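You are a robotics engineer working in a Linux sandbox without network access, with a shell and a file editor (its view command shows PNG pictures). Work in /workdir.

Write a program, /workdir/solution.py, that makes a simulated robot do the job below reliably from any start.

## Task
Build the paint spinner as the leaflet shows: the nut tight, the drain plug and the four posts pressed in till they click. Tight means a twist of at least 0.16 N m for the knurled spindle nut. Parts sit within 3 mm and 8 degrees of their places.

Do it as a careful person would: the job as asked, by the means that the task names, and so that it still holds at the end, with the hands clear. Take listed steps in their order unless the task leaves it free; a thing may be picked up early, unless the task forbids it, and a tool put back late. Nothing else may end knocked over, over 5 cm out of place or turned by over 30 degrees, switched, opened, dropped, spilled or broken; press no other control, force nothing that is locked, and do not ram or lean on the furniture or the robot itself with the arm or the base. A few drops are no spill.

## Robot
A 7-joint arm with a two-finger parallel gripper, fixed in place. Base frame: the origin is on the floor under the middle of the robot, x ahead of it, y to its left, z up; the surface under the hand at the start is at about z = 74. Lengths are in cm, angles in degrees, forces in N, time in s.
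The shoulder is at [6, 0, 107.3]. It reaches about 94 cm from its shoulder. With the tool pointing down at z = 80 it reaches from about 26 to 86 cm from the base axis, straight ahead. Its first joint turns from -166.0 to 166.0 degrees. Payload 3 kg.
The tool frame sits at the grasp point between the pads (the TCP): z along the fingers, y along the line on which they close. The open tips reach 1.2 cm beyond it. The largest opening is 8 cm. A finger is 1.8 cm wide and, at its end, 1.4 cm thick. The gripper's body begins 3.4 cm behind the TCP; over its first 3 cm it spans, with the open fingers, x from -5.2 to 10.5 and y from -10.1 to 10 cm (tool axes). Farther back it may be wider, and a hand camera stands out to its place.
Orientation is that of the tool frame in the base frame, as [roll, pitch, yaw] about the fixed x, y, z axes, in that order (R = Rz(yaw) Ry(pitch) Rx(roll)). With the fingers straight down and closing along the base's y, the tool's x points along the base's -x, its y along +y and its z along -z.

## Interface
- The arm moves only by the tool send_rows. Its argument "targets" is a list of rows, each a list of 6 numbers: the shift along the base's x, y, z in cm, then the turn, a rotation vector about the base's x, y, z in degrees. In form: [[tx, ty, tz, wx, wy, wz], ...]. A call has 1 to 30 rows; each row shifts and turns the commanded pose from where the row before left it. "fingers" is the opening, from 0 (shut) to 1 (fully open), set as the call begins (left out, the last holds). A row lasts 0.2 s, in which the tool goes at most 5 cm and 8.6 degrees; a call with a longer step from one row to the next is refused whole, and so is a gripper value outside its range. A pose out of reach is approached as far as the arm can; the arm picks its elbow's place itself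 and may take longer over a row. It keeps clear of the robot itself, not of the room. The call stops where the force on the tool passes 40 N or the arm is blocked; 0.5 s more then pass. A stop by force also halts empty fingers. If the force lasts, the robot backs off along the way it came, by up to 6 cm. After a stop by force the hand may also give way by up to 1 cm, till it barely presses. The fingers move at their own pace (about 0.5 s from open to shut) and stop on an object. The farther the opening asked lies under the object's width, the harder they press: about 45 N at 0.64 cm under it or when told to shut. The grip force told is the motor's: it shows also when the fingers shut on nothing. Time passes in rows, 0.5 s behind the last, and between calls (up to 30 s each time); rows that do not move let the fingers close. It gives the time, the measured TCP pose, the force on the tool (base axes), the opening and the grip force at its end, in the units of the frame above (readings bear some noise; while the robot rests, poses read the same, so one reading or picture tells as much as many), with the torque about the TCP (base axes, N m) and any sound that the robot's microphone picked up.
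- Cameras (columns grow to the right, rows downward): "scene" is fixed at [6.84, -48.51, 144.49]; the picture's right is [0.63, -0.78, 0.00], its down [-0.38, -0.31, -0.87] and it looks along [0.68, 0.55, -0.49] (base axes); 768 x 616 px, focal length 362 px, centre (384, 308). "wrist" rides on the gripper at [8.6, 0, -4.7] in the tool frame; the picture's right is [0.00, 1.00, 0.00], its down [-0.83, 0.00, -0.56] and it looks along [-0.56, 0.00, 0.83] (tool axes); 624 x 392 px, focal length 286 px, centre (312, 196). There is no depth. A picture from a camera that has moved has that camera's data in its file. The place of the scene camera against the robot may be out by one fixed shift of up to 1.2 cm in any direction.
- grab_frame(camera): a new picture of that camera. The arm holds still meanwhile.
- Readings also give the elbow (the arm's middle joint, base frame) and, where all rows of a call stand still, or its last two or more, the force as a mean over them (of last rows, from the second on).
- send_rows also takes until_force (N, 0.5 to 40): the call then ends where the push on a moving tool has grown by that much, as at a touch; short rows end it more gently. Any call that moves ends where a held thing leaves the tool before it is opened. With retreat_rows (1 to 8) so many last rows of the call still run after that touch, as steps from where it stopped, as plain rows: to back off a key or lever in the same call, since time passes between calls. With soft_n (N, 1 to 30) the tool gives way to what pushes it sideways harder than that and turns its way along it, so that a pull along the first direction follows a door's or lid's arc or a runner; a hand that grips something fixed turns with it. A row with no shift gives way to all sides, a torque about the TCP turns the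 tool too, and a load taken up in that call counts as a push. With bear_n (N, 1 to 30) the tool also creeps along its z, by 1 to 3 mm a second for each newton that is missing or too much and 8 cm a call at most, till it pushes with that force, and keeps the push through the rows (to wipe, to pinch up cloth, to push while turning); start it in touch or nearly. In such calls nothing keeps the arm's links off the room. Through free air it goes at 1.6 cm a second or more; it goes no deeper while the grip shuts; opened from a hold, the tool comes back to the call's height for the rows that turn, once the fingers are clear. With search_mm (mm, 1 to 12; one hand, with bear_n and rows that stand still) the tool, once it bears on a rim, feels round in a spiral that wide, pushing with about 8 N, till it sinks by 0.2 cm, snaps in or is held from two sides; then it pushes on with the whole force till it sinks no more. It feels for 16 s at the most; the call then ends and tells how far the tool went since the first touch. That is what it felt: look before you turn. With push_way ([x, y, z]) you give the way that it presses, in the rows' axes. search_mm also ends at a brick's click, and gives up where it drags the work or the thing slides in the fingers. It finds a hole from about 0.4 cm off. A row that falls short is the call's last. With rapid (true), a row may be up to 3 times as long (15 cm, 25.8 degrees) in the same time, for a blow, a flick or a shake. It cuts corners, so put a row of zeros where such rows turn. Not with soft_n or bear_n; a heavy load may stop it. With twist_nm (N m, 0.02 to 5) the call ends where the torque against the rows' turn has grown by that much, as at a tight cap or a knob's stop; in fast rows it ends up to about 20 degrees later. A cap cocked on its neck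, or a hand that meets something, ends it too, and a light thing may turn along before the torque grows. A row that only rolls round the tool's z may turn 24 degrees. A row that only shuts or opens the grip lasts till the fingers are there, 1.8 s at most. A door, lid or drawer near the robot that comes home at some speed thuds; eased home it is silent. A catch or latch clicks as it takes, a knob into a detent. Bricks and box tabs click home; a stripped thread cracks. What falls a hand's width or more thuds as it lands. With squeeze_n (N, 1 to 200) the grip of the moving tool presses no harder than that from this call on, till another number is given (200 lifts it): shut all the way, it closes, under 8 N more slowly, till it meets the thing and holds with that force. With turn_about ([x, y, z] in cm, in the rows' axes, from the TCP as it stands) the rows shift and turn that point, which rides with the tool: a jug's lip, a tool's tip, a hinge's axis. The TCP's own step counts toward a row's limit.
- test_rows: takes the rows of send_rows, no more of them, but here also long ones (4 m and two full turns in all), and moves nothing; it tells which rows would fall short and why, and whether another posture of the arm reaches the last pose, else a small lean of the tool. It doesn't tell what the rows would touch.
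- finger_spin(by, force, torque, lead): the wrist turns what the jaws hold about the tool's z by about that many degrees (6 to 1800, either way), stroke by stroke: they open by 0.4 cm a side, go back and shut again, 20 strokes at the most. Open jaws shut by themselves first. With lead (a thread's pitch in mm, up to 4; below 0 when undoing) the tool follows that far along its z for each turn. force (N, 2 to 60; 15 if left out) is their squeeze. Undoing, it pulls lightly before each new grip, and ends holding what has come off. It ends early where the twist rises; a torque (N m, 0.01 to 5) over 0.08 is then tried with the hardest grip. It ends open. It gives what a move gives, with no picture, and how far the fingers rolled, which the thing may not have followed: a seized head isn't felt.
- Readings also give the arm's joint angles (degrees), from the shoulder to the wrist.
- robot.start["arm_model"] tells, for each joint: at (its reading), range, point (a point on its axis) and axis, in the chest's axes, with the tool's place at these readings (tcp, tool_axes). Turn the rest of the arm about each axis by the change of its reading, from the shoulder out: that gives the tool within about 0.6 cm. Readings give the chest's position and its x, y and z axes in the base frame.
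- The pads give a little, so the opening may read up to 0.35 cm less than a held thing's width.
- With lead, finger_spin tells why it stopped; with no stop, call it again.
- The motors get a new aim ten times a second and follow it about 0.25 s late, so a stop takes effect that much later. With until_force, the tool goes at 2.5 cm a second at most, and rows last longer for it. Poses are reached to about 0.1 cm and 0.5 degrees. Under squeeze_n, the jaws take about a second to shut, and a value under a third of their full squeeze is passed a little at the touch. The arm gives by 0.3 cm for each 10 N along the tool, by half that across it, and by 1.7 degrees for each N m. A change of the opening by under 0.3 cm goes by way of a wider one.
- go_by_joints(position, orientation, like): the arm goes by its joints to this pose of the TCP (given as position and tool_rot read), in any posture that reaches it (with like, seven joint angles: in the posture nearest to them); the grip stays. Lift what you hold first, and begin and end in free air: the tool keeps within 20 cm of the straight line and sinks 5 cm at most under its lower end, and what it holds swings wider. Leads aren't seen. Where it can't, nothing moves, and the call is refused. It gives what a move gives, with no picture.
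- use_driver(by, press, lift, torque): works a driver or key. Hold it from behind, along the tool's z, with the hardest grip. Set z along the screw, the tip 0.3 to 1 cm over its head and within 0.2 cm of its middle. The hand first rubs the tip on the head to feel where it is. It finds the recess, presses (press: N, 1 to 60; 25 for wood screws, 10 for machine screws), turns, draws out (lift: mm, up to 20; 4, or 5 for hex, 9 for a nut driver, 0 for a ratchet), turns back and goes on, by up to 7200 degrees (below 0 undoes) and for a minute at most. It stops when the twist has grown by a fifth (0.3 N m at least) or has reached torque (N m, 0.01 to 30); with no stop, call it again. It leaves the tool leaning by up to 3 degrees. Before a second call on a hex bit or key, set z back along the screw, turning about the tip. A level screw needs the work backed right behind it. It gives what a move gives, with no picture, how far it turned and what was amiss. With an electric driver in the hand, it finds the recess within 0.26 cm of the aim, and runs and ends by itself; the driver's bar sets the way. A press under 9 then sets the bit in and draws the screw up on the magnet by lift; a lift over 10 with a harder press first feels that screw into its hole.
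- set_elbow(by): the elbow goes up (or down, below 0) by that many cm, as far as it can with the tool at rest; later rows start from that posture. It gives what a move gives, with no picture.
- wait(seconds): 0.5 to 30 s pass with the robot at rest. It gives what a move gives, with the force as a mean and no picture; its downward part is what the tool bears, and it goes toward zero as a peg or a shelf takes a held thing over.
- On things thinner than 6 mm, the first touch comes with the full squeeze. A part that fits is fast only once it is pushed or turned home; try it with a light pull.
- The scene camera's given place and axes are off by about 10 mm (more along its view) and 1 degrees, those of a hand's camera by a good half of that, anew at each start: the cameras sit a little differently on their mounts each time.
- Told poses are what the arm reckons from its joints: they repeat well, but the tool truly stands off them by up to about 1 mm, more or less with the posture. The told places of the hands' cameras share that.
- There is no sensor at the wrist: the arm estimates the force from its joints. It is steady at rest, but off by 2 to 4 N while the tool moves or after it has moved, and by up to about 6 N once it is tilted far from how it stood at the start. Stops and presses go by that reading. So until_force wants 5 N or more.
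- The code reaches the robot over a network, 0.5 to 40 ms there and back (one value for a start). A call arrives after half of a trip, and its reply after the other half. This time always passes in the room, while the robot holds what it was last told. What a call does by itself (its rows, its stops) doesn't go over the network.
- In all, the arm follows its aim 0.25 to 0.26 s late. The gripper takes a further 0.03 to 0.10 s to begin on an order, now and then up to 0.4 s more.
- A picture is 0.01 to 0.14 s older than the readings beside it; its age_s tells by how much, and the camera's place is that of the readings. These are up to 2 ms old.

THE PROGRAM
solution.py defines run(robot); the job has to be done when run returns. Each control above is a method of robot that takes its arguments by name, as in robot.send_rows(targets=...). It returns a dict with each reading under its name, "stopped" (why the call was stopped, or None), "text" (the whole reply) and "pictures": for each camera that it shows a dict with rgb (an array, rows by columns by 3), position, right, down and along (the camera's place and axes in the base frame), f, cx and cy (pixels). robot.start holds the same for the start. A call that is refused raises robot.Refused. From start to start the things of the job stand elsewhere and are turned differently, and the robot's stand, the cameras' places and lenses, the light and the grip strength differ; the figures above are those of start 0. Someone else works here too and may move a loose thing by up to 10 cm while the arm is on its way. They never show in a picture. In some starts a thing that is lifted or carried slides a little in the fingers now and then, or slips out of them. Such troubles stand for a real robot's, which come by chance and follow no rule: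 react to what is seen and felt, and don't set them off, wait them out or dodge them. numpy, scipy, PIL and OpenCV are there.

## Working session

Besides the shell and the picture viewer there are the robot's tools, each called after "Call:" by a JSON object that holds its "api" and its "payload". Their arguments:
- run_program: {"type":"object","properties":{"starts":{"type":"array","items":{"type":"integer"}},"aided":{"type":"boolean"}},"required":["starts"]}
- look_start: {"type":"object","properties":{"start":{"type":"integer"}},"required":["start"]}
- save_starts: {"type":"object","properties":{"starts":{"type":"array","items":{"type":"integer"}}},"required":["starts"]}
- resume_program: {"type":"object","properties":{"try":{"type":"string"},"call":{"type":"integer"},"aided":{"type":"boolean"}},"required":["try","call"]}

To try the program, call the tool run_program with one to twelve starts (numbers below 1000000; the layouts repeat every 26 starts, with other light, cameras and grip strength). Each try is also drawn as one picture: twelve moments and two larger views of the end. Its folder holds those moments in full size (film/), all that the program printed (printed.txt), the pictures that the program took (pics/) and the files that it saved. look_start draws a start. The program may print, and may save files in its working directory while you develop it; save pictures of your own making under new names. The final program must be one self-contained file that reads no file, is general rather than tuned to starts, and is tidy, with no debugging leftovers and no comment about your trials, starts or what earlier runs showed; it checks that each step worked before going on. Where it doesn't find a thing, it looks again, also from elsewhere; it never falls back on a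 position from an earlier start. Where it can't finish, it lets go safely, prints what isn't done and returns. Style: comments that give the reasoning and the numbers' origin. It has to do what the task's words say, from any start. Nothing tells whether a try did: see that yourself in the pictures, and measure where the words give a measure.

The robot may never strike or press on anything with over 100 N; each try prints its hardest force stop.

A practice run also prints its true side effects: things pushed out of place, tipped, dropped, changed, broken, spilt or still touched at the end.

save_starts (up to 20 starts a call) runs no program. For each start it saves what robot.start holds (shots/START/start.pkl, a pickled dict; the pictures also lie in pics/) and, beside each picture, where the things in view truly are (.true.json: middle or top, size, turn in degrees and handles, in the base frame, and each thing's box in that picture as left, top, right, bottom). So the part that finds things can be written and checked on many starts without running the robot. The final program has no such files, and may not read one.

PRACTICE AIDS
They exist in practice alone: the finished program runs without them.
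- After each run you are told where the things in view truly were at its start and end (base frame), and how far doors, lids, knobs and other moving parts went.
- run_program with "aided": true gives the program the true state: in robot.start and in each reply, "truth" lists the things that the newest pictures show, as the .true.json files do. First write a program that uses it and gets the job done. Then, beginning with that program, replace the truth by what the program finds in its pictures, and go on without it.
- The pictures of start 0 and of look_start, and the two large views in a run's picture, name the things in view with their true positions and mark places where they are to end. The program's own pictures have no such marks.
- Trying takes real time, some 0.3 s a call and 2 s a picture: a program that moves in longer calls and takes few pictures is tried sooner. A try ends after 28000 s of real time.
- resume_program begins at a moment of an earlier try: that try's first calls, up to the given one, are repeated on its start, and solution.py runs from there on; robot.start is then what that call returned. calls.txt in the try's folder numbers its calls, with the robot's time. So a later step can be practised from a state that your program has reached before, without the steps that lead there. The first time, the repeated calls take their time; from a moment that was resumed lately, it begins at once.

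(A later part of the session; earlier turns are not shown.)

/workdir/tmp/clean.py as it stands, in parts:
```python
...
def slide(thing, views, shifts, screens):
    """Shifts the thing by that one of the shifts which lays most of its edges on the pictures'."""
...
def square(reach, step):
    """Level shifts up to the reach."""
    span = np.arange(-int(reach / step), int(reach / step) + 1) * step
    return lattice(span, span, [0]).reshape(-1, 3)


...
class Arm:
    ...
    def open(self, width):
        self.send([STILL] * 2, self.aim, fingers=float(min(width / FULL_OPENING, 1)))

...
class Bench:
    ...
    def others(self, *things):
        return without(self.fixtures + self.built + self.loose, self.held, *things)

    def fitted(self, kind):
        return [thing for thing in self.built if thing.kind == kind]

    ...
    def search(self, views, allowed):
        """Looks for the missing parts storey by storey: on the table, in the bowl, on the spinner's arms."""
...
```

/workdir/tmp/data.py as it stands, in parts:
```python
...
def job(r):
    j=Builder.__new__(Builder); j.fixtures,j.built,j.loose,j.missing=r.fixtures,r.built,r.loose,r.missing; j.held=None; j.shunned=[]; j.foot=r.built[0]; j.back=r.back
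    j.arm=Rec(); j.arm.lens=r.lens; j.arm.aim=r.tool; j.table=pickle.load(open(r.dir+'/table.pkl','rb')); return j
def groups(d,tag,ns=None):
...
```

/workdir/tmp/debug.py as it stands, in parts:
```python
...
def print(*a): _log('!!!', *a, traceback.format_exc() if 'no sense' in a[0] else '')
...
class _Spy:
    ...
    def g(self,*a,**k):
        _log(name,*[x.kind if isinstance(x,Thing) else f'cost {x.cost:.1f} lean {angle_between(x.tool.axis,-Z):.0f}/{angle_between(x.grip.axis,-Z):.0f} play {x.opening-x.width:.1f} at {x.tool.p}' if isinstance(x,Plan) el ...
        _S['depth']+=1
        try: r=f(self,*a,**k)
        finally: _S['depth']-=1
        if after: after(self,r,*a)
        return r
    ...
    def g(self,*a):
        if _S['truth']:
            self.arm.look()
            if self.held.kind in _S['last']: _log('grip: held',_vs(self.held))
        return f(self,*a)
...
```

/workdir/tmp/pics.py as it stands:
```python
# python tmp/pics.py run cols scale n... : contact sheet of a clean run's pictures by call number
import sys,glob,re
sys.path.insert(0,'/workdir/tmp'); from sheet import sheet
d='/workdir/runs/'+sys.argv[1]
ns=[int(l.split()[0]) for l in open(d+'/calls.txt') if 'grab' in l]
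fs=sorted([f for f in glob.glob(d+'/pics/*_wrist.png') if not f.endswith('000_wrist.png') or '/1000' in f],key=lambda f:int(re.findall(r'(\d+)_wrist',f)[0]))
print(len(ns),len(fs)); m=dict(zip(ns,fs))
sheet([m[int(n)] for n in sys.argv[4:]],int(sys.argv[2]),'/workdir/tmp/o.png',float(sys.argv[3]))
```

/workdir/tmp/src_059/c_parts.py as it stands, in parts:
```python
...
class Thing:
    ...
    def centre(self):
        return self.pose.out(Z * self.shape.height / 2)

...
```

```bash
cd /workdir && grep grab runs/060_start169/calls.txt | awk '{print $1}' | tr '\n' ' ' | cut -c1-1800; echo; awk '$1>=140 && $1<=148 || $1>=171 && $1<=179 || $1>=201 && $1<=208' runs/060_start169/io.txt | cut -c1-230
```

```text
5 7 10 12 15 18 28 30 34 37 40 44 50 52 54 57 59 61 63 65 67 70 72 76 88 90 92 96 98 100 103 105 107 124 126 130 133 136 140 151 154 156 159 161 163 166 168 170 182 184 186 189 191 193 196 198 200 211 213 215 218 220 222 226 228 231 234 254 256 258 277 279 283 287 290 294 297 309 311 318 321 324 328 331 356 360 363 370 384 389 392 396 409 411 417 420 425 438 440 445 448 453 463 466 468 472 475 477 480 482 484 488 501 504 506 510 513 515 518 520 522 526 542 544 549 552 555 567 570 575 578 583 598 600 605 609 613 625 627 633 636 640 658 663 666 670 682 685 690 693 733 736 739 743 746 749 751 753 756 760 763 768 770 774 778 781 785 788 793 796 800 802 804 806 808 811 813 815 817 819 822 824 827 829 831 833 836 838 840 843 845 847 849 851 853 856 858 860 864 867 871 883 885 887 890 894 897 900 903 906 910 914 916 920 924 927 932 934 936 939 941 943 946 948 950 953 955 958 960 964 967 970 982 984 987 990 993 996 1008 1011 1013 1016 1018 1023 1036 1038 1040 1043 1047 1049 1052 1054 1056 1059 1063 1065 1080 1082 1084 1094 1096 1099 1102 1104 1107 1121 1123 1126 1129 1131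 1133 1145 1147 1150 1153 1155 1157 1162 1176 1180 1187 1190 1204 1206 1208 1239 1242 1247 1259 1261 1267 1271 1276 1290 1292 1298 1301 1305 1319 1321 1327 1331 

141 send_r {'targets': ([22.48, -16.19, -11.64, 16.99, 18.57, -34.39], 9), 'fingers': 1.0} -> 212.9 [53.84, 52.71, 83.99] [180.0, -15.0, 120.3] F [0.3, -0.7, -1.1] T [0.05, -0.04, 0.01] w 8.0 0.1 j [42, 44, 4, 90, 17, 44, 92]  
142 send_r {'targets': ([0.0, 0.0, -1.46, -0.0, 0.0, -0.0], 1)} -> 213.6 [53.95, 52.64, 82.51] [-179.9, -15.0, 120.1] F [0.7, 0.4, -0.4] T [-0.17, 0.06, 0.11] w 8.0 0.0 j [42, 45, 4, 90, 18, 43, 92]  
143 send_r {'targets': ([0.0, 0.0, 0.0, 0.0, 0.0, 0.0], 2), 'fingers': 0.0} -> 216.9 [53.91, 52.63, 82.51] [-179.9, -14.9, 120.1] F [0.7, 0.2, -1.1] T [-0.01, 0.08, 0.03] w 0.0 0.0 j [42, 45, 4, 90, 18, 42, 92]  
144 send_r {'targets': ([0.0, 0.0, -5.4, 0.0, 0.0, 0.0], 11), 'until_force': 6} -> 219.6 [53.91, 52.66, 77.06] [-179.9, -14.9, 120.1] F [0.9, -0.7, 0.7] T [0.03, 0.08, 0.04] w 0.0 0.0 j [42, 51, 4, 88, 18, 39, 91]  
145 send_r {'targets': ([0.0, 0.0, -0.6, 0.0, 0.0, 0.0], 5), 'until_force': 6} -> 221.1 [53.91, 52.61, 76.48] [-179.9, -14.9, 120.1] F [1.0, -0.8, 0.4] T [-0.04, 0.1, -0.04] w 0.0 0.1 j [42, 52, 4, 87, 18, 38, 90]  
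146 send_r {'targets': ([-7.41, -4.31, 0.0, 0.0, 0.0, 0.0], 30), 'until_force': 20} -> 227.6 [46.41, 48.32, 76.46] [-179.9, -14.9, 120.1] F [1.3, 1.2, -0.3] T [-0.16, 0.22, 0.11] w 0.0 0.0 j [42, 41, 7, 110, 22, 27, 88]  
147 send_r {'targets': ([-3.83, -2.23, 0.0, 0.0, 0.0, 0.0], 15), 'until_force': 20} -> 231.1 [42.45, 46.07, 76.5] [-179.9, -14.9, 120.1] F [1.2, 0.0, -0.2] T [-0.06, 0.16, -0.01] w 0.0 0.1 j [42, 36, 9, 119, 24, 22, 86]  
148 send_r {'targets': ([0.0, 0.0, 4.98, 0.0, 0.0, 0.0], 3)} -> 232.3 [42.45, 46.03, 81.45] [-179.9, -14.9, 120.1] F [0.3, -0.4, -1.3] T [0.01, 0.03, 0.05] w 0.0 0.0 j [42, 29, 8, 121, 23, 26, 89]  
171 send_r {'targets': ([-3.56, -3.03, -2.54, 20.93, 16.02, 38.1], 9), 'fingers': 1.0} -> 267.4 [47.25, 46.24, 82.73] [-179.9, 14.8, -32.8] F [0.9, -0.6, 0.1] T [-0.07, 0.05, 0.04] w 8.0 0.1 j [20, 37, 27, 109, -2, 41, -103]  
172 go_by_ {} -> 268.8 [47.23, 46.25, 82.75] [179.9, 15.0, -33.1] F [0.4, -1.6, -1.3] T [0.01, 0.1, -0.07] w 8.0 0.0 j [43, 34, 3, 108, 20, 43, -117]  
173 send_r {'targets': ([0.0, 0.0, -0.32, 0.0, -0.0, 0.0], 1)} -> 269.5 [47.25, 46.26, 82.42] [179.9, 15.0, -33.1] F [0.6, -1.3, 0.1] T [0.09, -0.02, 0.08] w 8.0 0.1 j [43, 34, 3, 108, 20, 42, -117]  
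174 send_r {'targets': ([0.0, 0.0, 0.0, 0.0, 0.0, 0.0], 2), 'fingers': 0.0} -> 273.0 [47.26, 46.26, 82.43] [179.9, 15.0, -33.1] F [0.7, -1.4, -0.1] T [0.03, 0.03, -0.08] w 0.0 0.1 j [43, 34, 3, 108, 20, 42, -117]  
175 send_r {'targets': ([0.0, 0.0, -5.4, 0.0, 0.0, 0.0], 11), 'until_force': 6} -> 275.7 [47.28, 46.25, 77.05] [179.9, 15.0, -33.1] F [0.0, -0.8, 0.2] T [-0.04, 0.03, 0.03] w 0.0 0.0 j [42, 41, 4, 106, 20, 38, -118]  
176 send_r {'targets': ([0.0, 0.0, -0.6, 0.0, 0.0, 0.0], 5), 'until_force': 6} -> 277.2 [47.27, 46.24, 76.44] [179.9, 15.0, -33.1] F [0.8, 0.1, 0.1] T [-0.14, 0.08, 0.14] w 0.0 0.1 j [42, 42, 4, 106, 20, 37, -118]  
177 send_r {'targets': ([4.68, 7.18, 0.0, 0.0, 0.0, 0.0], 30), 'until_force': 20} -> 283.8 [51.96, 53.49, 76.45] [179.9, 15.0, -33.1] F [0.3, -0.7, -0.4] T [-0.05, -0.04, 0.04] w 0.0 0.1 j [45, 54, 2, 82, 18, 48, -113]  
178 send_r {'targets': ([2.42, 3.71, 0.0, 0.0, 0.0, 0.0], 15), 'until_force': 20} -> 287.3 [54.27, 57.28, 76.43] [179.8, 15.0, -33.1] F [0.5, -1.9, -1.3] T [0.22, 0.0, -0.06] w 0.0 0.1 j [46, 63, 2, 66, 16, 56, -110]  
179 send_r {'targets': ([0.0, 0.0, 5.03, 0.0, 0.0, 0.0], 3)} -> 288.4 [54.33, 57.25, 81.55] [179.9, 15.0, -33.1] F [0.1, -0.1, -1.4] T [-0.07, 0.05, -0.13] w 0.0 0.1 j [45, 57, 2, 68, 15, 58, -109]  
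201 send_r {'targets': ([2.51, 3.65, -2.45, 3.35, 4.18, -42.94], 8), 'fingers': 1.0} -> 325.1 [54.13, 53.22, 82.86] [-179.9, -14.8, 124.5] F [-0.4, -1.2, 0.6] T [0.09, -0.02, 0.02] w 8.0 0.0 j [54, 47, -10, 86, 30, 48, 82]  
202 send_r {'targets': ([0.0, 0.0, -0.35, 0.0, -0.0, 0.0], 1)} -> 325.8 [54.18, 53.22, 82.48] [-179.9, -14.8, 124.7] F [-0.4, -1.7, 1.1] T [0.04, 0.04, 0.07] w 8.0 0.1 j [54, 47, -10, 86, 30, 48, 82]  
203 send_r {'targets': ([0.0, 0.0, 0.0, 0.0, 0.0, 0.0], 2), 'fingers': 0.0} -> 329.1 [54.19, 53.21, 82.47] [-179.9, -14.8, 124.6] F [-0.3, -1.5, 1.0] T [0.03, -0.11, -0.08] w 0.0 0.1 j [54, 47, -10, 86, 30, 48, 82]  
204 send_r {'targets': ([0.0, 0.0, -5.4, 0.0, 0.0, 0.0], 11), 'until_force': 6} -> 331.8 [54.11, 53.25, 77.08] [-179.9, -14.8, 124.6] F [0.5, 0.3, 1.1] T [-0.12, 0.1, 0.17] w 0.0 0.1 j [52, 53, -9, 84, 31, 44, 80]  
205 send_r {'targets': ([0.0, 0.0, -0.6, 0.0, 0.0, 0.0], 5), 'until_force': 6} -> 333.3 [54.11, 53.29, 76.52] [-179.9, -14.8, 124.6] F [0.3, -0.1, 1.1] T [-0.04, -0.02, 0.1] w 0.0 0.1 j [52, 54, -8, 83, 31, 44, 80]  
206 send_r {'targets': ([-7.06, -4.85, 0.0, 0.0, 0.0, 0.0], 30), 'until_force': 20} -> 339.8 [47.23, 48.36, 76.51] [-179.9, -14.8, 124.6] F [1.4, 0.0, -0.2] T [-0.02, 0.25, -0.06] w 0.0 0.1 j [55, 42, -7, 106, 36, 34, 74]  
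207 send_r {'targets': ([-3.65, -2.51, 0.0, 0.0, 0.0, 0.0], 15), 'until_force': 20} -> 343.3 [43.61, 45.76, 76.48] [-179.9, -14.8, 124.6] F [0.3, 0.7, -0.8] T [-0.2, 0.1, 0.09] w 0.0 0.0 j [55, 37, -5, 116, 39, 28, 72]  
208 send_r {'targets': ([0.0, 0.0, 4.99, 0.0, 0.0, 0.0], 3)} -> 344.5 [43.59, 45.71, 81.46] [-179.9, -14.8, 124.6] F [-0.6, -0.4, -2.1] T [0.03, 0.01, -0.14] w 0.0 0.0 j [57, 30, -8, 118, 35, 33, 75]  
```

```bash
cd /workdir && OMP_NUM_THREADS=1 python tmp/pics.py '060_start169' 3 0.8 103 105 107 739 743 746 && cat src/g_plan.py
```

```text
302 302
# ---------------------------------------------------------------- room for the hand

# Boxes as (low corner, high corner), measured in pictures of the robot. Those of the hand are in
# the tool's frame and mirrored in y; a finger's y counts from its pad.
FINGER = np.array([[(-0.9, 0, -1), (0.9, 1.45, TIP)], [(-1.05, 0.3, -2), (1.05, 2.1, -0.8)],
                   [(-1.15, 0.9, -3.5), (1.15, 2.7, -1.8)]])
HAND = np.array([[(-2, -10.2, -6), (2, 10.2, -3.45)], [(-2.8, -10.3, -12), (2.8, 10.3, -6)],
                 [(-5.3, -1.8, -9), (0, 1.8, -4.9)], [(0, -0.7, -11), (9, 0.7, -6.5)],
                 [(-4, -9.6, -16.5), (4, 9.6, -11.8)], [(-4.5, -4.5, -21), (4.5, 4.5, -11.5)]])
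CAMERA = np.array([[(-1.5, -1.5, -3.5), (1.5, 1.5, 0)]])
WRIST = np.array([[(-5, -5.7, -8), (9, 5.7, 5.2)]])
FOREARM_BOXES = np.array([[(-5.5, -13, -24), (5.5, -4, 5.5)], [(-6, -6, -40), (6, 6, -12)]])
TIGHTEST, AMPLE = 0.1, 0.7  # room that will just do, and room that leaves no doubt


def box_gap(boxes, points, rounding=0.0):
    """The least distance of the points from the boxes, whose edges are rounded with that radius."""
    points = np.ascontiguousarray(points.T)
    beyond = np.maximum(boxes[:, 0, :, None] - points, points - boxes[:, 1, :, None]) + rounding
    return np.sqrt(np.sum(np.maximum(beyond, 0) ** 2, 1).min(initial=np.inf)) - rounding


def box_bottom(boxes, frame):
    """The height of the boxes' lowest corner."""
    return frame.p[2] + (boxes * frame.R[2]).min(1).sum(-1).min()


class Obstacles:
    """Things as points. Each counts as solid down to the table, so a free pose is free above too."""

    def __init__(self, things, lens):
        self.lens, layers = lens, [np.zeros((0, 3))]
        for thing in things:
            skin = thing.pose.out(thing.shape.skin)
            layers += [skin - Z * drop for drop in np.arange(0, 1 if thing.kind == "leaflet" else 15, 2)]
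        points = np.vstack(layers)
        points = points[points[:, 2] > TABLE + 0.1]
        # One point in each small cell will do; the highest, since the hand comes from above.
        points = points[np.argsort(-points[:, 2])]
        self.points = points[np.unique(np.round(points / [0.15, 0.15, 1.5]), axis=0, return_index=True)[1]]
        self.tree = cKDTree(self.points)

    @functools.lru_cache(maxsize=1)
    def beside(self, tool):
        """The least gap round all but the fingers, and the points near those, in the tool's frame.

        Gaps count for less the less exactly that part of the robot is known.
        """
        near = self.points[self.tree.query_ball_point(tool.out(-Z * 8), 17)]
        camera, arm, gaps = tool @ MOUNT @ self.lens.offset, posture(tool), []
        for boxes, rounding, frame, points, doubt in (
                (HAND, 0.5, tool, near, 1.5), (CAMERA, 0, camera, near, 1.5),
                (WRIST, 3, arm.wrist, self.points, 3), (FOREARM_BOXES, 3, arm.forearm, self.points, 3)):
            bottom = box_bottom(boxes, frame)
            gap = box_gap(boxes, frame.into(points[points[:, 2] > bottom - 1.5 * doubt]), rounding)
            gaps.append(min(bottom - TABLE, gap) / doubt)
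        local = tool.into(near[length(near - tool.p) < 9])
        return min(gaps), np.where(Y > 0, abs(local), local)

    def room(self, tool, opening, closed):
        """The least gap round the robot while the fingers go between the two openings."""
        gap, points = self.beside(tool)
        return min(gap, box_gap(FINGER + np.outer([closed, opening], Y) / 2, points))

    def gap(self, shape, pose):
        return shape.gap(pose.into(self.points)).min(initial=np.inf)

    def covers(self, part):
        """Whether something lies on the part or hangs over it, by more than a fit may be off."""
        overlap = min(part.shape.height / 4, 0.2)
        return any(self.gap(part.shape, part.pose.shifted(Z * lift)) < -overlap for lift in np.arange(0.6, 5, 0.1))

    def cost(self, tool, opening, closed):
        """How awkward the pose is: 0 if easy, endless if it can't be taken."""
        effort = strain(tool)
        room = self.room(tool, opening, closed) if effort < np.inf else 0
        return effort + 5 * max(AMPLE - room, 0) ** 2 if room >= TIGHTEST else np.inf


# ---------------------------------------------------------------- choosing grips

# Where a part is held: its wall's stretch along its axis, a point in that stretch, and how far
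# beyond the TCP that point lies. The fingertips have to stay above what the part is set on.
Hold = collections.namedtuple("Hold", "low high point depth")
HOLDS = {
    "bowl": Hold(2, 5, 3.6, 0),
    "plug": Hold(0.5, 2.7, 2.5, 0.35),
    "sleeve": Hold(0, 1.5, 0.75, 0.45),
    "bearing": Hold(0, 1, 0.5, 0.45),
    "shield": Hold(0, 0.8, 0.4, 0.45),
    "hub": Hold(0, 1.6, 1.2, 0.3),
    "red arm": Hold(0, 0.8, 0.4, 0.85),
    "yellow arm": Hold(0, 0.8, 0.4, 0.85),
    "washer": Hold(0, 0.2, 0.1, 0.75),
    "nut": Hold(0, 1.4, 0.9, 0.45),
    "red post": Hold(0.7, 4.1, 3.3, 0),
    "yellow post": Hold(0.7, 3.3, 2.6, 0),
}
LEANS = (-2.5, 2.5, *range(-60, 61, 5))
PLAY = 0.9  # how much wider than a part the fingers open

# tool is the hand's pose as it takes the part, and grip is that pose in the part's frame.
Plan = collections.namedtuple("Plan", "cost tool grip width opening")
NO_PLAN = Plan(np.inf, None, None, 0, 0)


def alike(kind, pose):
    """The poses in which the part would be just as it is in this one."""
    step = 180 if "arm" in kind else 90 if kind == "hub" else 10
    if step == 10:
        pose = Pose(pose.p, turn(Z * heading(pose.axis)) @ turn(Y * pose.tilt))
    flips = [Pose()] + [SHAPES[kind].flip] * (kind in REVERSIBLE)
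    return [pose @ flip @ upright(0 * Z, spin) for flip in flips for spin in range(0, 360, step)]


def pinches(kind, pose):
    """Where and along what the fingers may close on a part in this pose, with a cost for each."""
    middle, (along, across, axis) = pose.out(Z * HOLDS[kind].point), pose.R.T
    if kind == "bowl":
        return [(middle + BOWL_WALL * across, side * across, 0) for side in (1, -1)]
    ways = [(middle, turn(axis * spin) @ across, 0) for spin in range(0, 90 if kind == "hub" else 1, 10)]
    if SHAPES[kind].height < 1 and abs(across[2]) > 0.15 and abs(along[2]) < 0.25:
        # A plate that lies aslant can also be held by its edges: good enough to lay it down elsewhere.
        lower_edge = middle - Z * min(abs(across[2]), 0.5) * SHAPES[kind].corners[0][:, 1].max()
        ways.append((lower_edge, unit(np.cross(Z, along)), 0.5 + 2 * abs(across[2])))
        if abs(across[2]) > 0.95:
            ways.append((middle + Z * 0.5, axis, 3.5))  # on edge in a slot of the stand, only its top is free
    # An arm that lies face down is best taken at one end, and turned over on the other.
    # Otherwise a hold far from the middle is a last resort, as the arm may droop in it.
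    offs = {0: 0, 1: 0.3, 2: 0.6, 3.5: 1.05, 5.5: 5, 7: 6} if "arm" in kind else {0: 0}
    if "arm" in kind and pose.tilt > 160:
        offs[ARM_HOLE] = 2.4
    if "arm" in kind and abs(across[2]) > 0.15:
        del offs[0]  # a pad that came to lie on the square hole would just fit it, and stick
    return [(point + off * along, way, cost + offs[abs(off)] + 4 * abs(way[2]))
            for off in sorted({side * off for off in offs for side in (1, -1)})
            for point, way, cost in ways if abs(way[2]) < 0.25]


def grips(part, cover):
    """Yields a plan, its surroundings not yet weighed, for each way in which the part can be held."""
    hold, thin, floor = HOLDS[part.kind], is_flat_washer(part), max(part.lowest, TABLE)
    for pose in alike(part.kind, part.pose):
        if part.kind in REVERSIBLE and pose.tilt > 100:
            continue
        wall = np.outer(np.linspace(hold.low, hold.high, 12) - hold.point, pose.axis)
        for point, across, cost in pinches(part.kind, pose):
            down = unit(across * across[2] - Z)
            plumb = np.c_[np.cross(across, down), across, down]
            width = 0.35 if part.kind == "bowl" else np.ptp(pose.out(part.shape.corners[0]) @ across)
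            # The pads have to cover the part's wall, and by more where its weight has leverage.
            margin = cover * (0.1 if thin else 0.25 + 0.016 * length((point - part.centre) * LEVEL))
            for lean, aside in itertools.product(LEANS, (0,) if part.shape.ball > 4 else (0, 0.5, -0.5)):
                R = plumb @ turn(Y * lean)
                tool = Pose(point - R @ [aside, 0, hold.depth], R)
                tips = TIP * -R[2, 2] + 0.9 * abs(R[2, 0]) + (width / 2 + 2) * abs(R[2, 1])
                tool.p[2] = max(tool.p[2], floor + tips + (0.02 if thin else 0.18))
                x, _, z = tool.into(point + wall).T
                if np.min([0.9 - abs(x), TIP - z, z + 1], 0).max() > margin:
                    # Two middling leans, where it is taken and where it is set upright, beat one large one.
                    leans = np.array([abs(lean), np.degrees(np.arccos(np.clip(-tool.axis @ pose.axis, -1, 1)))]) / 80
                    yield Plan(cost + leans.sum() + 2 * leans @ leans + 2 * abs(aside),
                               tool.shifted(Z * 0.2 * thin), pose.inverse() @ tool, width, width)


def best_target(grip, width, targets, obstacles, limit=np.inf):
    """Of the targets, each a cost and a pose of the part, the cheapest for this grip under the limit."""
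    options = []
    for cost, pose in targets:
        tool = pose @ grip
        if tool.axis[2] < 0.1:
            # The wrist's roll costs a little, which keeps the camera on the robot's side.
            options.append((cost + abs(wrap(heading(tool.R[:, 1]) - 90 - bearing_of(tool.p))) / 600, tool, pose))
    best = np.inf, None
    for cost, tool, pose in sorted(options, key=first):
        if cost >= min(limit, best[0]):
            break
        best = min(best, (cost + obstacles.cost(tool, width + PLAY, width), pose), key=first)
    return best


def plan(part, targets_for, obstacles, cover=1):
    """The best grip in which the part can be both taken and brought to one of that grip's targets."""
    best, endings = NO_PLAN, {}
    if obstacles.covers(part):
        return best
    for cost, tool, grip, width, _ in sorted(grips(part, cover), key=first):
        if cost >= best.cost:
            break
        key = tuple(np.round(np.r_[grip.p, grip.R.ravel()], 2))
        if cost + endings.get(key, 0) >= best.cost:
            continue
        taking, opening = min((extra + obstacles.cost(tool, width + play, width), width + play)
                              for play, extra in ((2 * PLAY, 0), (PLAY, 0.2), (PLAY / 2, 1)))
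        if key not in endings and cost + taking < best.cost:
            endings[key] = best_target(grip, width, targets_for(grip), obstacles, best.cost - cost)[0]
        best = min(best, Plan(cost + taking + endings.get(key, np.inf), tool, grip, width, opening), key=first)
    return best


def resting(kind, spot, grip):
    """Targets on the table: upright, or as nearly so as the hand can come in this grip.

    A pin let go aslant would topple and roll (a post from 7 degrees on, the plug from 19), so it is
    either stood up or laid down. The shield, or an arm held by its end, may be stood on edge,
    halfway to being turned over.
    """
    targets, hinge = [], unit(np.cross(grip.axis, -Z) + 1e-6 * Y)
    at_end = abs(grip.p[0]) > ARM_HOLE
    pivot = -X * ARM_END * np.sign(grip.p[0]) * at_end
    if kind in PEGS:
        tilts = (0, 90, 105, 120) + (4, 8, 12) * (kind == "plug")
    else:
        tilts = range(0, 90, 10) if at_end else (*range(0, 190, 10), 95)
    for tilt in tilts:
        R = turn(hinge * tilt)
        part = Thing(kind).put((pivot - R @ pivot) * LEVEL, R)
        if at_end or not part.is_on_edge or kind == "shield" and 90 <= tilt <= 100:
            cost = (tilt > 0) + tilt / 15
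            targets += [(cost, upright(spot - Z * part.lowest, yaw) @ part.pose) for yaw in range(0, 360, 20)]
    return targets
```

View /workdir/tmp/o.png

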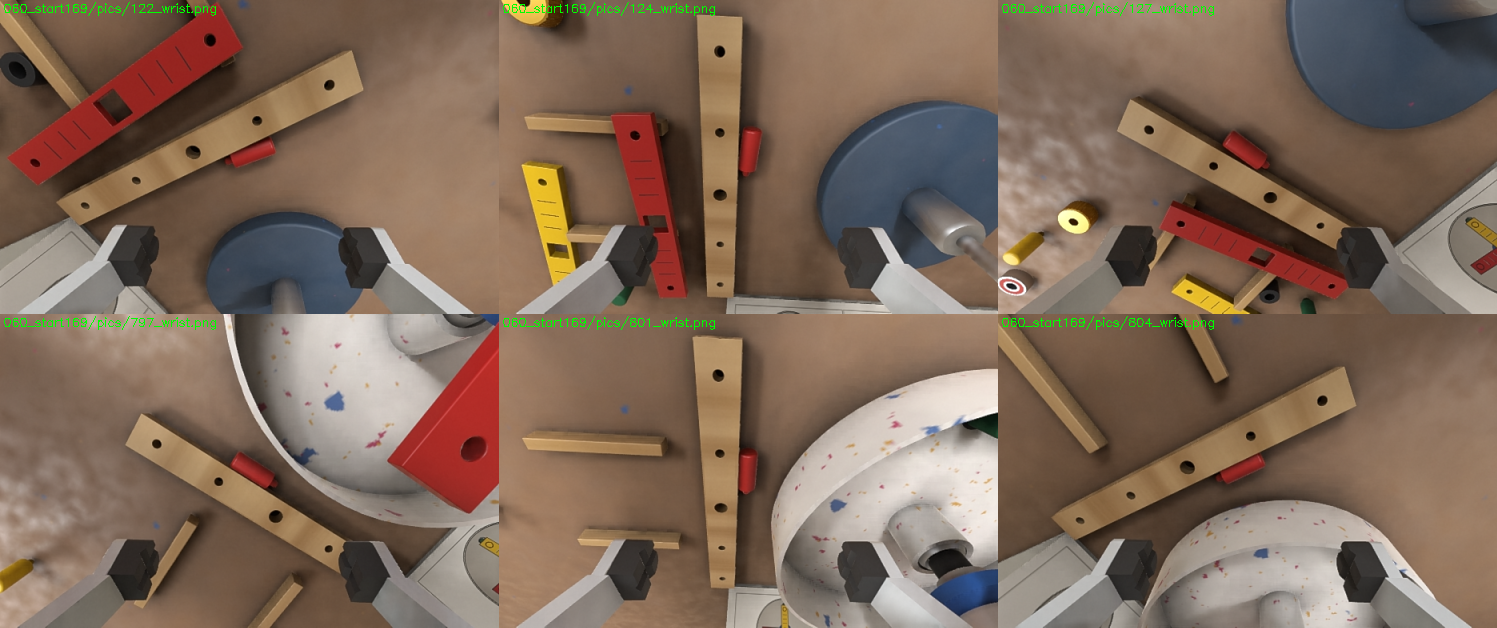

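```bash
cd /workdir && cat > tmp/t1.py <<'EOF'
exec(open('/workdir/tmp/data.py').read())
import resource
def test(d):
    for G in groups(d,'measure_spinner'):
        r=G[-1]; j=job(r)
        if not j.fitted('bowl') or 'measure_foot' in r.tags: continue
        views=[g.view for g in G]; bowl=j.fitted('bowl')[0]
        tr=[t['centre'] for g in G for t in (g.truth or []) if 'bowl' in t['name']]
        out=[]
        for reach in (3,10):
            t=time.time(); seen=copy.copy(bowl); slide(seen,views,square(reach,0.13),j.others(bowl)); out.append(seen.centre[:2]-tr[-1][:2])
        print(os.path.basename(r.dir),r.n,len(views),'before',bowl.centre[:2]-tr[-1][:2],*out,'%.1f s'%(time.time()-t),flush=True)
for d in sys.argv[1:]:
    for f in sorted(glob.glob('/workdir/runs/'+d)):
        if os.path.exists(f+'/rec.pkl'): test(f)
print(resource.getrusage(0).ru_maxrss/1e3)
EOF
OMP_NUM_THREADS=1 python tmp/t1.py '060*' 2>&1 | tail -50; cat src/c_parts.py | sed -n 1,97p
```

```text
Traceback (most recent call last):
  File "/workdir/tmp/t1.py", line 15, in <module>
    if os.path.exists(f+'/rec.pkl'): test(f)
                                     ~~~~^^^
  File "/workdir/tmp/t1.py", line 8, in test
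    tr=[t['centre'] for g in G for t in (g.truth or []) if 'bowl' in t['name']]
                                                                     ~^^^^^^^^
TypeError: string indices must be integers, not 'str'
# The parts' sizes were measured in close pictures.
TABLE = 74.0
ARM_HOLE = 8.0      # from an arm's middle to each post's hole
ARM_END = 9.5
ARM_MARKS = (-6, -4.5, -3, 3, 4.5, 6)  # the scale on an arm's upper face; posts click from that side only
DRAIN_HOLE = 9.4    # from the bowl's middle to its drain
BOWL_WALL = 11.85   # from the bowl's middle to that of its wall
BOWL_FLOOR = 0.45
HUB_FLANGE = 1.6
BORE = 0.52
PEGS = {"plug": 0.5, "red post": 0.7, "yellow post": 0.7}
REVERSIBLE = ("sleeve", "bearing", "washer", "nut")  # alike on both faces


def pin(colour, r, height, peg_r, peg):
    return Shape(colour).drum(r, peg, height, 1, bevel=0.04).drum(peg_r, 0, peg, 0.2, 0, 1.5)


def spinner_arm(colour):
    shape = Shape(colour).block((ARM_END, 1.4), 0, 0.8).bore((0.95, 0.95), 0, 0.8, low=1)
    for x in (-ARM_HOLE, ARM_HOLE):
        shape.bore(0.35, 0, 0.8, (x, 0))
    return shape


SHAPES = {
    "foot": Shape(SLATE, GREY).drum(7.95, 0.2, 1.88, 0.3, 1, 0).drum(1.5, 0, 6.0, 0, 0)
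                              .drum(0.5, 6.0, 13.4, 0, 0).drum(0.4, 13.4, 14.9, 0, 0.5, bevel=0.05),
    # The two edges of the bowl's rim are easily mistaken for each other, so its tube counts most.
    "bowl": Shape(GREY).drum(12, 0.4, 5.03, top=0.4).bore(11.67, 0, 5.03, top=0.4, low=0)
                       .drum(11.8, 0, BOWL_FLOOR, 0, 0, 0).drum(2.0, BOWL_FLOOR, 4.03, 0, 0.3)
                       .bore(1.56, 0, 4.03, top=3, low=0),
    "drain": Shape(BLACK).drum(1.0, 0, BOWL_FLOOR, 0, 1, 0).circle(0.6, BOWL_FLOOR, 0.3),
    "plug": pin(GREEN, 0.8, 2.7, 0.53, PEGS["plug"]),
    "sleeve": Shape(BLACK).drum(1.09, 0, 1.5).bore(BORE, 0, 1.5),
    "bearing": Shape(RED, GREY).drum(1.5, 0, 1, 0.3, 0.5).bore(BORE, 0, 1)
                               .circle(1.23, 1).circle(0.8, 1).circle(1.23, 0).circle(0.8, 0),
    "shield": Shape(BLUE).drum(2.7, 0, 0.8).drum(1.8, 0.8, 1.3, 0, 0.5, 0).bore(BORE, 0, 1.3),
    "hub": Shape(GREY, BLACK).drum(1.9, 0, HUB_FLANGE, 0.3).block((0.9, 0.9), HUB_FLANGE, 3.13)
                             .bore(BORE, 0, 3.13),
    "red arm": spinner_arm(RED),
    "yellow arm": spinner_arm(YELLOW),
    "washer": Shape(GREY).drum(1.4, 0, 0.2, 0, 1, 0).bore(0.54, 0, 0.2, low=0),
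    "nut": Shape(YELLOW).drum(1.41, 0, 1.4, bevel=0.04).bore(0.4, 0, 1.4),
    "red post": pin(RED, 0.735, 4.1, 0.3, PEGS["red post"]),
    "yellow post": pin(YELLOW, 0.745, 3.3, 0.3, PEGS["yellow post"]),
    "rack": Shape(WOOD).block((12.9, 1.4), 0, 1.45, low=0.3),
    "rest": Shape(WOOD).block((5, 0.5), 0, 1.4, low=0.3),
    "block": Shape(WOOD).block((2.0, 0.5), 0, 1.2, low=0.3),
    "leaflet": Shape(GREY, KNOWN - 1).block((14.85, 21), 0, 0.3, low=0, wall=0),
}
# The rack is part of one wooden stand; these are its other pieces, in the rack's frame.
STAND = [("rest", upright((-5.5, -9.3, 0), 90)), ("rest", upright((5.5, -9.3, 0), 90)),
         ("block", upright((-1.05, -26.0, 0)))]


class Thing:
    """Something of a known kind at a known pose."""

    def __init__(self, kind, pose=Pose()):
        self.kind, self.shape, self.pose = kind, SHAPES[kind], pose

    @property
    def centre(self):
        return self.pose.out(Z * self.shape.height / 2)

    @property
    def lowest(self):
        return self.pose.out(np.vstack(self.shape.corners))[:, 2].min()

    @property
    def is_level(self):
        return abs(wrap(self.pose.tilt, 180)) < 10

    @property
    def lean(self):
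        """How far it is tilted from a lie in which it would stay by itself."""
        return abs(wrap(self.pose.tilt, 180 if self.kind == "washer" else 90))

    @property
    def is_on_edge(self):
        return self.centre[2] - self.lowest > max(2.3, self.shape.height)

    def put(self, centre, R):
        self.pose = Pose(centre - R[:, 2] * self.shape.height / 2, R)
        return self


def sockets(arm):
    """The poses of the posts in an arm's two holes."""
    return [arm.pose @ Pose((x, 0, arm.shape.height - PEGS["red post"])) for x in (-ARM_HOLE, ARM_HOLE)]


def is_flat_washer(part):
    return part.kind == "washer" and part.is_level
```

```bash
cd /workdir && cat tmp/debug.py
```

```text
# ======== development layer: logs only
import sys, pickle, time, traceback, builtins
np.set_printoptions(precision=2, suppress=True, linewidth=220)
_out = open('out.txt', 'w'); _calls = open('io.txt', 'w'); _rec = []; _S = dict(n=0, depth=0, truth={}, job=None, t0=time.process_time(), clock=0)
_KIND={'splash bowl':'bowl','spacer sleeve':'sleeve','ball bearing':'bearing','paint shield':'shield','spinner hub':'hub','wide washer':'washer','red spinner arm':'red arm','yellow spinner arm':'yellow arm','drain plug':'plug','red canvas post':'red post','yellow canvas post':'yellow post','knurled spindle nut':'nut','cast spinner foot':'foot','leaflet':'leaflet'}
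def _log(*a): builtins.print('%4d'%_S['n']+'  '*_S['depth'], *a, file=_out, flush=True)
def print(*a): _log('!!!', *a, traceback.format_exc() if 'no sense' in a[0] else '')
def _vs(t):
    c=[q for q in _S['truth'].get(t.kind,[])]
    if not c: return f'{t.kind} {t.centre} tilt {t.pose.tilt:.0f}'
    q=min(c,key=lambda q:length(t.centre-q['centre']))
    y=f" yaw {wrap(t.pose.yaw-q['yaw'],90):.0f}" if 'arm' in t.kind or t.kind=='hub' else ''
    return f"{t.kind} true {q['centre']} err {t.centre-q['centre']} tilt {t.pose.tilt:.0f}/{q['tilt']}{y}"
class _Spy:
    def __init__(s, r): s.r=r; s.start=r.start; s.Refused=r.Refused
    def __getattr__(s, name):
        def call(**k):
            try: o=getattr(s.r,name)(**k)
            except s.Refused as e:
                _log('REFUSED',name,str(e)[:150]); raise
            _S['n']+=1; _S['clock']=o.get('clock',_S['clock'])
            if name=='grab_frame':
                T={}
                for t in o.get('truth',[]): T.setdefault(_KIND.get(t['name']),[]).append(t)
                _S['truth'].update(T); _S['last']=T
                return o
            a={x:(np.round(np.sum(v,0),2).tolist(),len(v)) if x=='targets' else v for x,v in k.items() if x not in('like','position','orientation')}
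            builtins.print(_S['n'],name[:6],a,'->',o['clock'],o['position'],o['tool_rot'],'F',o['force'],'T',o['torque'],'w',o['grip_width'],o['finger_force'],'j',np.round(o['joint angles']).astype(int).tolist(),o['stopped'] or '',o.get('heard',''),file=_calls,flush=True)
            if o['stopped'] or o.get('heard') or name=='finger_spin': _log('~',name,o['position'],'F',o['force'],'w',o['grip_width'],o.get('heard',''),o.get('fingers rolled',''),(o['stopped'] or '')[:150])
            return o
        return call
def _wrap(cls,name,after=None):
    f=getattr(cls,name)
    def g(self,*a,**k):
        _log(name,*[x.kind if isinstance(x,Thing) else f'cost {x.cost:.1f} lean {angle_between(x.tool.axis,-Z):.0f}/{angle_between(x.grip.axis,-Z):.0f} play {x.opening-x.width:.1f} at {x.tool.p}' if isinstance(x,Plan) else x for x in a if isinstance(x,(Thing,Plan,str,int))]) if not after or name in('survey',) else 0
        _S['depth']+=1
        try: r=f(self,*a,**k)
        finally: _S['depth']-=1
        if after: after(self,r,*a)
        return r
    setattr(cls,name,g)
_look=Arm.look
def _look2(self):
    v=_look(self); j=_S['job']; f=sys._getframe(); tags=[]
    while f:
        if f.f_code.co_name not in('g','_look2','look','insist','build','run'): tags.append(f.f_code.co_name)
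        f=f.f_back
    P=lambda p:None if p is None else (p.p,p.R)
    L=lambda ts:[(t.kind,*P(t.pose)) for t in ts]
    _rec.append(dict(n=_S['n'],tags=tags[:5],lens=self.lens.values,tint=self.lens.table_tint,opening=self.opening,tool=P(self.pose),truth=_S.get('last'),
        fixtures=L(j.fixtures),built=L(j.built),loose=L(without(j.loose,j.held)),missing=L(j.missing),held=j.held and j.held.kind,grip=P(j.grip),back=j.back))
    return v
Arm.look=_look2
_support=support
def support(thing,views,screens):
    s=_support(thing,views,screens); name=sys._getframe(1).f_code.co_name
    if name not in('judge','<lambda>','<genexpr>','<listcomp>'): _log(name,'support %.2f'%s,_vs(thing))
    return s
for _n in ('pick','set_down','shift','nudge','rake','lay_flat'): _wrap(Hands,_n)
for _n in ('mount','turn_bowl','tighten','make_room','retrieve','loosen','bring_out'): _wrap(Builder,_n)
_wrap(Bench,'seek'); _wrap(Builder,'twist',lambda s,r:_log('twist %.2f'%r))
_wrap(Bench,'is_there',lambda s,r,p:_log('inspected' if r else '!!! NOT THERE',_vs(p)))
_wrap(Bench,'lose',lambda s,r,p:sys._getframe(2).f_code.co_name in('sits','is_there') or _log('LOSE',sys._getframe(2).f_code.co_name,_vs(p)))
def _peek(cls,name):
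    f=getattr(cls,name)
    def g(self,*a):
        if _S['truth']:
            self.arm.look()
            if self.held.kind in _S['last']: _log('grip: held',_vs(self.held))
        return f(self,*a)
    setattr(cls,name,g)
_peek(Builder,'lower'); _peek(Builder,'click_in'); _wrap(Builder,'move_foot',lambda s,r,*p:_log('foot now',_vs(s.foot)))
def _sat(s,r,p): _log('sits' if r else '!!! SITS NOT',_vs(p),'| foot',s.foot.pose.p[:2],*[_vs(t).split('err')[-1] for t in s.built if 'arm' in t.kind and 'post' in p.kind])
_wrap(Builder,'sits',_sat)
def _surveyed(s,r,a):
    _log('lens',s.arm.lens.values,'missing',[t.kind for t in s.missing],'cpu %.0f'%(time.process_time()-_S['t0']))
    for t in s.built+s.loose:
        c=_S['truth'].get(t.kind)
        if t.kind=='foot' or t.pose.tilt>2 or c and min(length(t.centre-q['centre']) for q in c)>.16: _log('  ',_vs(t))
_wrap(Bench,'survey',_surveyed)
_init=Bench.__init__
def _init2(self,robot): _S['job']=self; _init(self,robot)
Bench.__init__=_init2
_run=run
def run(robot):
    try: _run(_Spy(robot))
    except Exception: _log('!!! CRASH',traceback.format_exc())
    finally:
        pickle.dump(_rec,open('rec.pkl','wb')); pickle.dump(_S['job'].table,open('table.pkl','wb'))
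        _log('END clock',_S['clock'],'cpu %.0f'%(time.process_time()-_S['t0']),'pictures',len(_rec))
```

```bash
cd /workdir && sed -i "s/tr=\[t\['centre'\] for g in G for t in (g.truth or \[\]) if 'bowl' in t\['name'\]\]/tr=[np.array(t['centre']) for g in G for t in (g.truth or {}).get('bowl',[])]\n        if not tr: continue/" tmp/t1.py && OMP_NUM_THREADS=1 python tmp/t1.py '060*' '05[5-8]*' 2>&1 | tail -70
```

```text
060_start169 468 3 before [0.02 0.14] [0.02 0.01] [0.02 0.01] 1.3 s
060_start169 506 3 before [0.02 0.14] [0.02 0.01] [0.02 0.01] 1.1 s
060_start169 1056 3 before [-0.08  0.14] [-0.08  0.01] [-0.08  0.01] 0.9 s
060_start169 1084 3 before [-0.05  0.12] [ 0.08 -0.01] [ 0.08 -0.01] 1.1 s
060_start169 1208 3 before [-0.06  0.11] [ 0.07 -0.02] [ 0.07 -0.02] 1.0 s
060_start170 396 3 before [ 0.52 -6.25] [ 3.25 -4.17] [ 0.13 -0.01] 1.0 s
060_start170 517 3 before [ 3.18 -4.36] [ 4.48 -1.5 ] [0.06 0.06] 1.0 s
060_start170 637 3 before [ 4.48 -1.5 ] [1.62 0.32] [ 0.06 -0.07] 0.8 s
060_start170 654 3 before [-3.67 -9.06] [-0.68 -7.5 ] [-0.03  0.04] 1.0 s
060_start170 671 3 before [-3.73 -9.13] [-1.   -6.27] [ 0.04 -0.03] 0.8 s
060_start170 687 3 before [-3.7  -9.06] [-2.27 -7.37] [0.07 0.04] 0.9 s
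060_start170 710 6 before [-1.35 -6.04] [ 1.64 -3.18] [0.08 0.07] 1.8 s
060_start170 728 3 before [10.97 -4.13] [ 7.98 -3.74] [1.09 0.42] 0.8 s
060_start170 744 3 before [10.9  -4.22] [ 7.91 -3.57] [1.02 0.46] 0.9 s
060_start170 760 3 before [10.91 -4.16] [ 8.05 -3.9 ] [1.03 0.39] 0.8 s
060_start170 782 6 before [ 7.96 -3.68] [ 7.83 -3.81] [ 0.03 -0.04] 2.0 s
060_start170 799 3 before [-5.23 -4.39] [-2.76 -3.74] [0.1  0.03] 1.0 s
060_start170 816 3 before [-5.23 -4.46] [-2.5  -3.68] [-0.03  0.09] 0.8 s
060_start170 832 3 before [-5.09 -4.36] [-2.75 -3.71] [0.11 0.06] 1.4 s
060_start170 855 6 before [-2.78 -3.54] [ 0.21 -0.55] [0.08 0.1 ] 1.9 s
060_start170 874 3 before [0.72 0.07] [0.07 0.07] [0.07 0.07] 1.0 s
060_start170 961 3 before [-0.23 -0.24] [0.03 0.02] [0.03 0.02] 1.2 s
060_start170 1217 3 before [ 0.03 -0.09] [0.03 0.04] [0.03 0.04] 1.1 s
060_start173 278 3 before [-0.04 -0.11] [-0.04 -0.11] [-0.04 -0.11] 1.0 s
060_start174 319 3 before [0.11 0.09] [0.11 0.09] [0.11 0.09] 1.0 s
060_start177 246 3 before [ 0.07 -0.01] [ 0.07 -0.14] [ 0.07 -0.14] 1.0 s
055_start146 9 3 before [-0.04 -0.13] [-0.04 -0.13] [-0.04 -0.13] 1.3 s
056_start152 245 3 before [ 0.05 -0.15] [-0.08 -0.15] [-0.08 -0.15] 1.0 s
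056_start152 423 3 before [ 0.05 -0.15] [-0.08 -0.02] [-0.08 -0.02] 0.9 s
056_start152 660 3 before [ 0.05 -0.15] [-0.08 -0.02] [-0.08 -0.02] 1.1 s
056_start153 327 3 before [-0.05 -0.18] [-0.05 -0.05] [-0.05 -0.05] 0.9 s
056_start153 561 3 before [-0.05 -0.18] [-0.05 -0.05] [-0.05 -0.05] 1.0 s
057_start154 22 3 before [-0.1   0.16] [-0.1   0.03] [-0.1   0.03] 1.1 s
057_start154 186 3 before [0.   0.16] [0.   0.03] [0.   0.03] 0.8 s
057_start154 348 3 before [0.   0.16] [0.   0.03] [0.   0.03] 1.0 s
057_start154 517 3 before [0.   0.16] [0.   0.03] [0.   0.03] 1.0 s
057_start154 686 3 before [0.   0.16] [0.   0.03] [0.   0.03] 1.0 s
057_start154 845 3 before [0.   0.16] [0.   0.03] [0.   0.03] 1.1 s
057_start154 1016 3 before [0.   0.16] [0.   0.03] [0.   0.03] 1.1 s
057_start154 1187 3 before [0.   0.16] [0.   0.03] [0.   0.03] 1.0 s
058_start154 42 3 before [-0.1   0.16] [-0.1   0.03] [-0.1   0.03] 1.3 s
058_start154 77 3 before [-0.1   0.16] [-0.1 -0.1] [-0.1 -0.1] 1.0 s
058_start154 111 3 before [-0.1   0.16] [-0.1   0.03] [-0.1   0.03] 1.0 s
058_start154 173 3 before [0.   0.26] [0. 0.] [0. 0.] 1.0 s
058_start154 210 3 before [0.   0.26] [0. 0.] [0. 0.] 1.0 s
058_start154 253 3 before [0.   0.26] [0. 0.] [0. 0.] 1.0 s
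058_start154 267 3 before [0.   0.26] [0. 0.] [0. 0.] 0.9 s
058_start154 319 3 before [0.   0.26] [0. 0.] [0. 0.] 1.0 s
058_start154 562 3 before [0.   0.26] [0. 0.] [0. 0.] 1.0 s
437.736
```

```bash
cd /workdir && grep -h "grip: held .* arm" runs/*/out.txt | sed 's/.*tilt [0-9]*\///' | awk '{print $1}' | sort -n | uniq -c | tr '\n' ';'; echo; grep -H "grip: held .* arm" runs/*/out.txt | awk '{s=$0; sub(/.*tilt [0-9]*\//,"",s); split(s,a," "); if (a[1]>3 && a[1]<170) print}' | cut -c1-160; echo; grep -H "grip: held" runs/*/out.txt | python -c "
import sys,re,numpy as np
for l in sys.stdin:
    m=re.search(r'err \[(.*?)\]',l); e=np.array(m.group(1).split(),float)
    if np.linalg.norm(e)>0.5 and int(l[5:8])>=36: print(l.strip()[:150])
"
```

```text
    133 0;     66 1;      4 2;      2 3;      1 4;      1 5;      1 40;      1 46;      1 180;
runs/039_start53/out.txt: 534   grip: held red arm true [45.2, 64.8, 89.7] err [-0.1   0.17  0.13] tilt 1/40 yaw -9
runs/044_start107/out.txt: 299   grip: held yellow arm true [69.0, 18.0, 89.9] err [-0.02 -0.07  0.02] tilt 0/4 yaw 0
runs/056_start140/out.txt: 413   grip: held red arm true [69.0, 33.0, 90.0] err [-0.02  0.05 -0.07] tilt 0/5 yaw -0
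runs/060_start170/out.txt: 386   grip: held red arm true [71.6, 22.8, 85.7] err [-2.51 -4.8   4.27] tilt 2/46 yaw 24

runs/036_start48/out.txt:  67   grip: held shield true [69.8, 8.6, 90.4] err [-0.94 -0.51 -0.23] tilt 0/3
runs/044_start106/out.txt: 564   grip: held yellow post true [77.0, 18.4, 89.9] err [-0.06 -0.17 -0.52] tilt 0/4
runs/044_start116/out.txt: 149   grip: held bowl true [73.4, 12.8, 91.9] err [0.57 0.1  0.18] tilt 0/1
runs/044_start120/out.txt: 457   grip: held bearing true [62.5, -35.7, 89.9] err [-1.05 -0.32  0.14] tilt 0/1
runs/048_start142/out.txt: 184   grip: held bowl true [74.2, 13.0, 91.0] err [-0.12 -0.11  1.06] tilt 0/1
runs/048_start143/out.txt: 362   grip: held red arm true [39.4, 65.5, 89.9] err [ 3.87 -4.05 -0.03] tilt 0/2 yaw 0
runs/048_start146/out.txt: 257   grip: held bowl true [62.4, -36.3, 91.8] err [-0.63  0.11  0.25] tilt 0/1
runs/060_start170/out.txt: 386   grip: held red arm true [71.6, 22.8, 85.7] err [-2.51 -4.8   4.27] tilt 2/46 yaw 24
```

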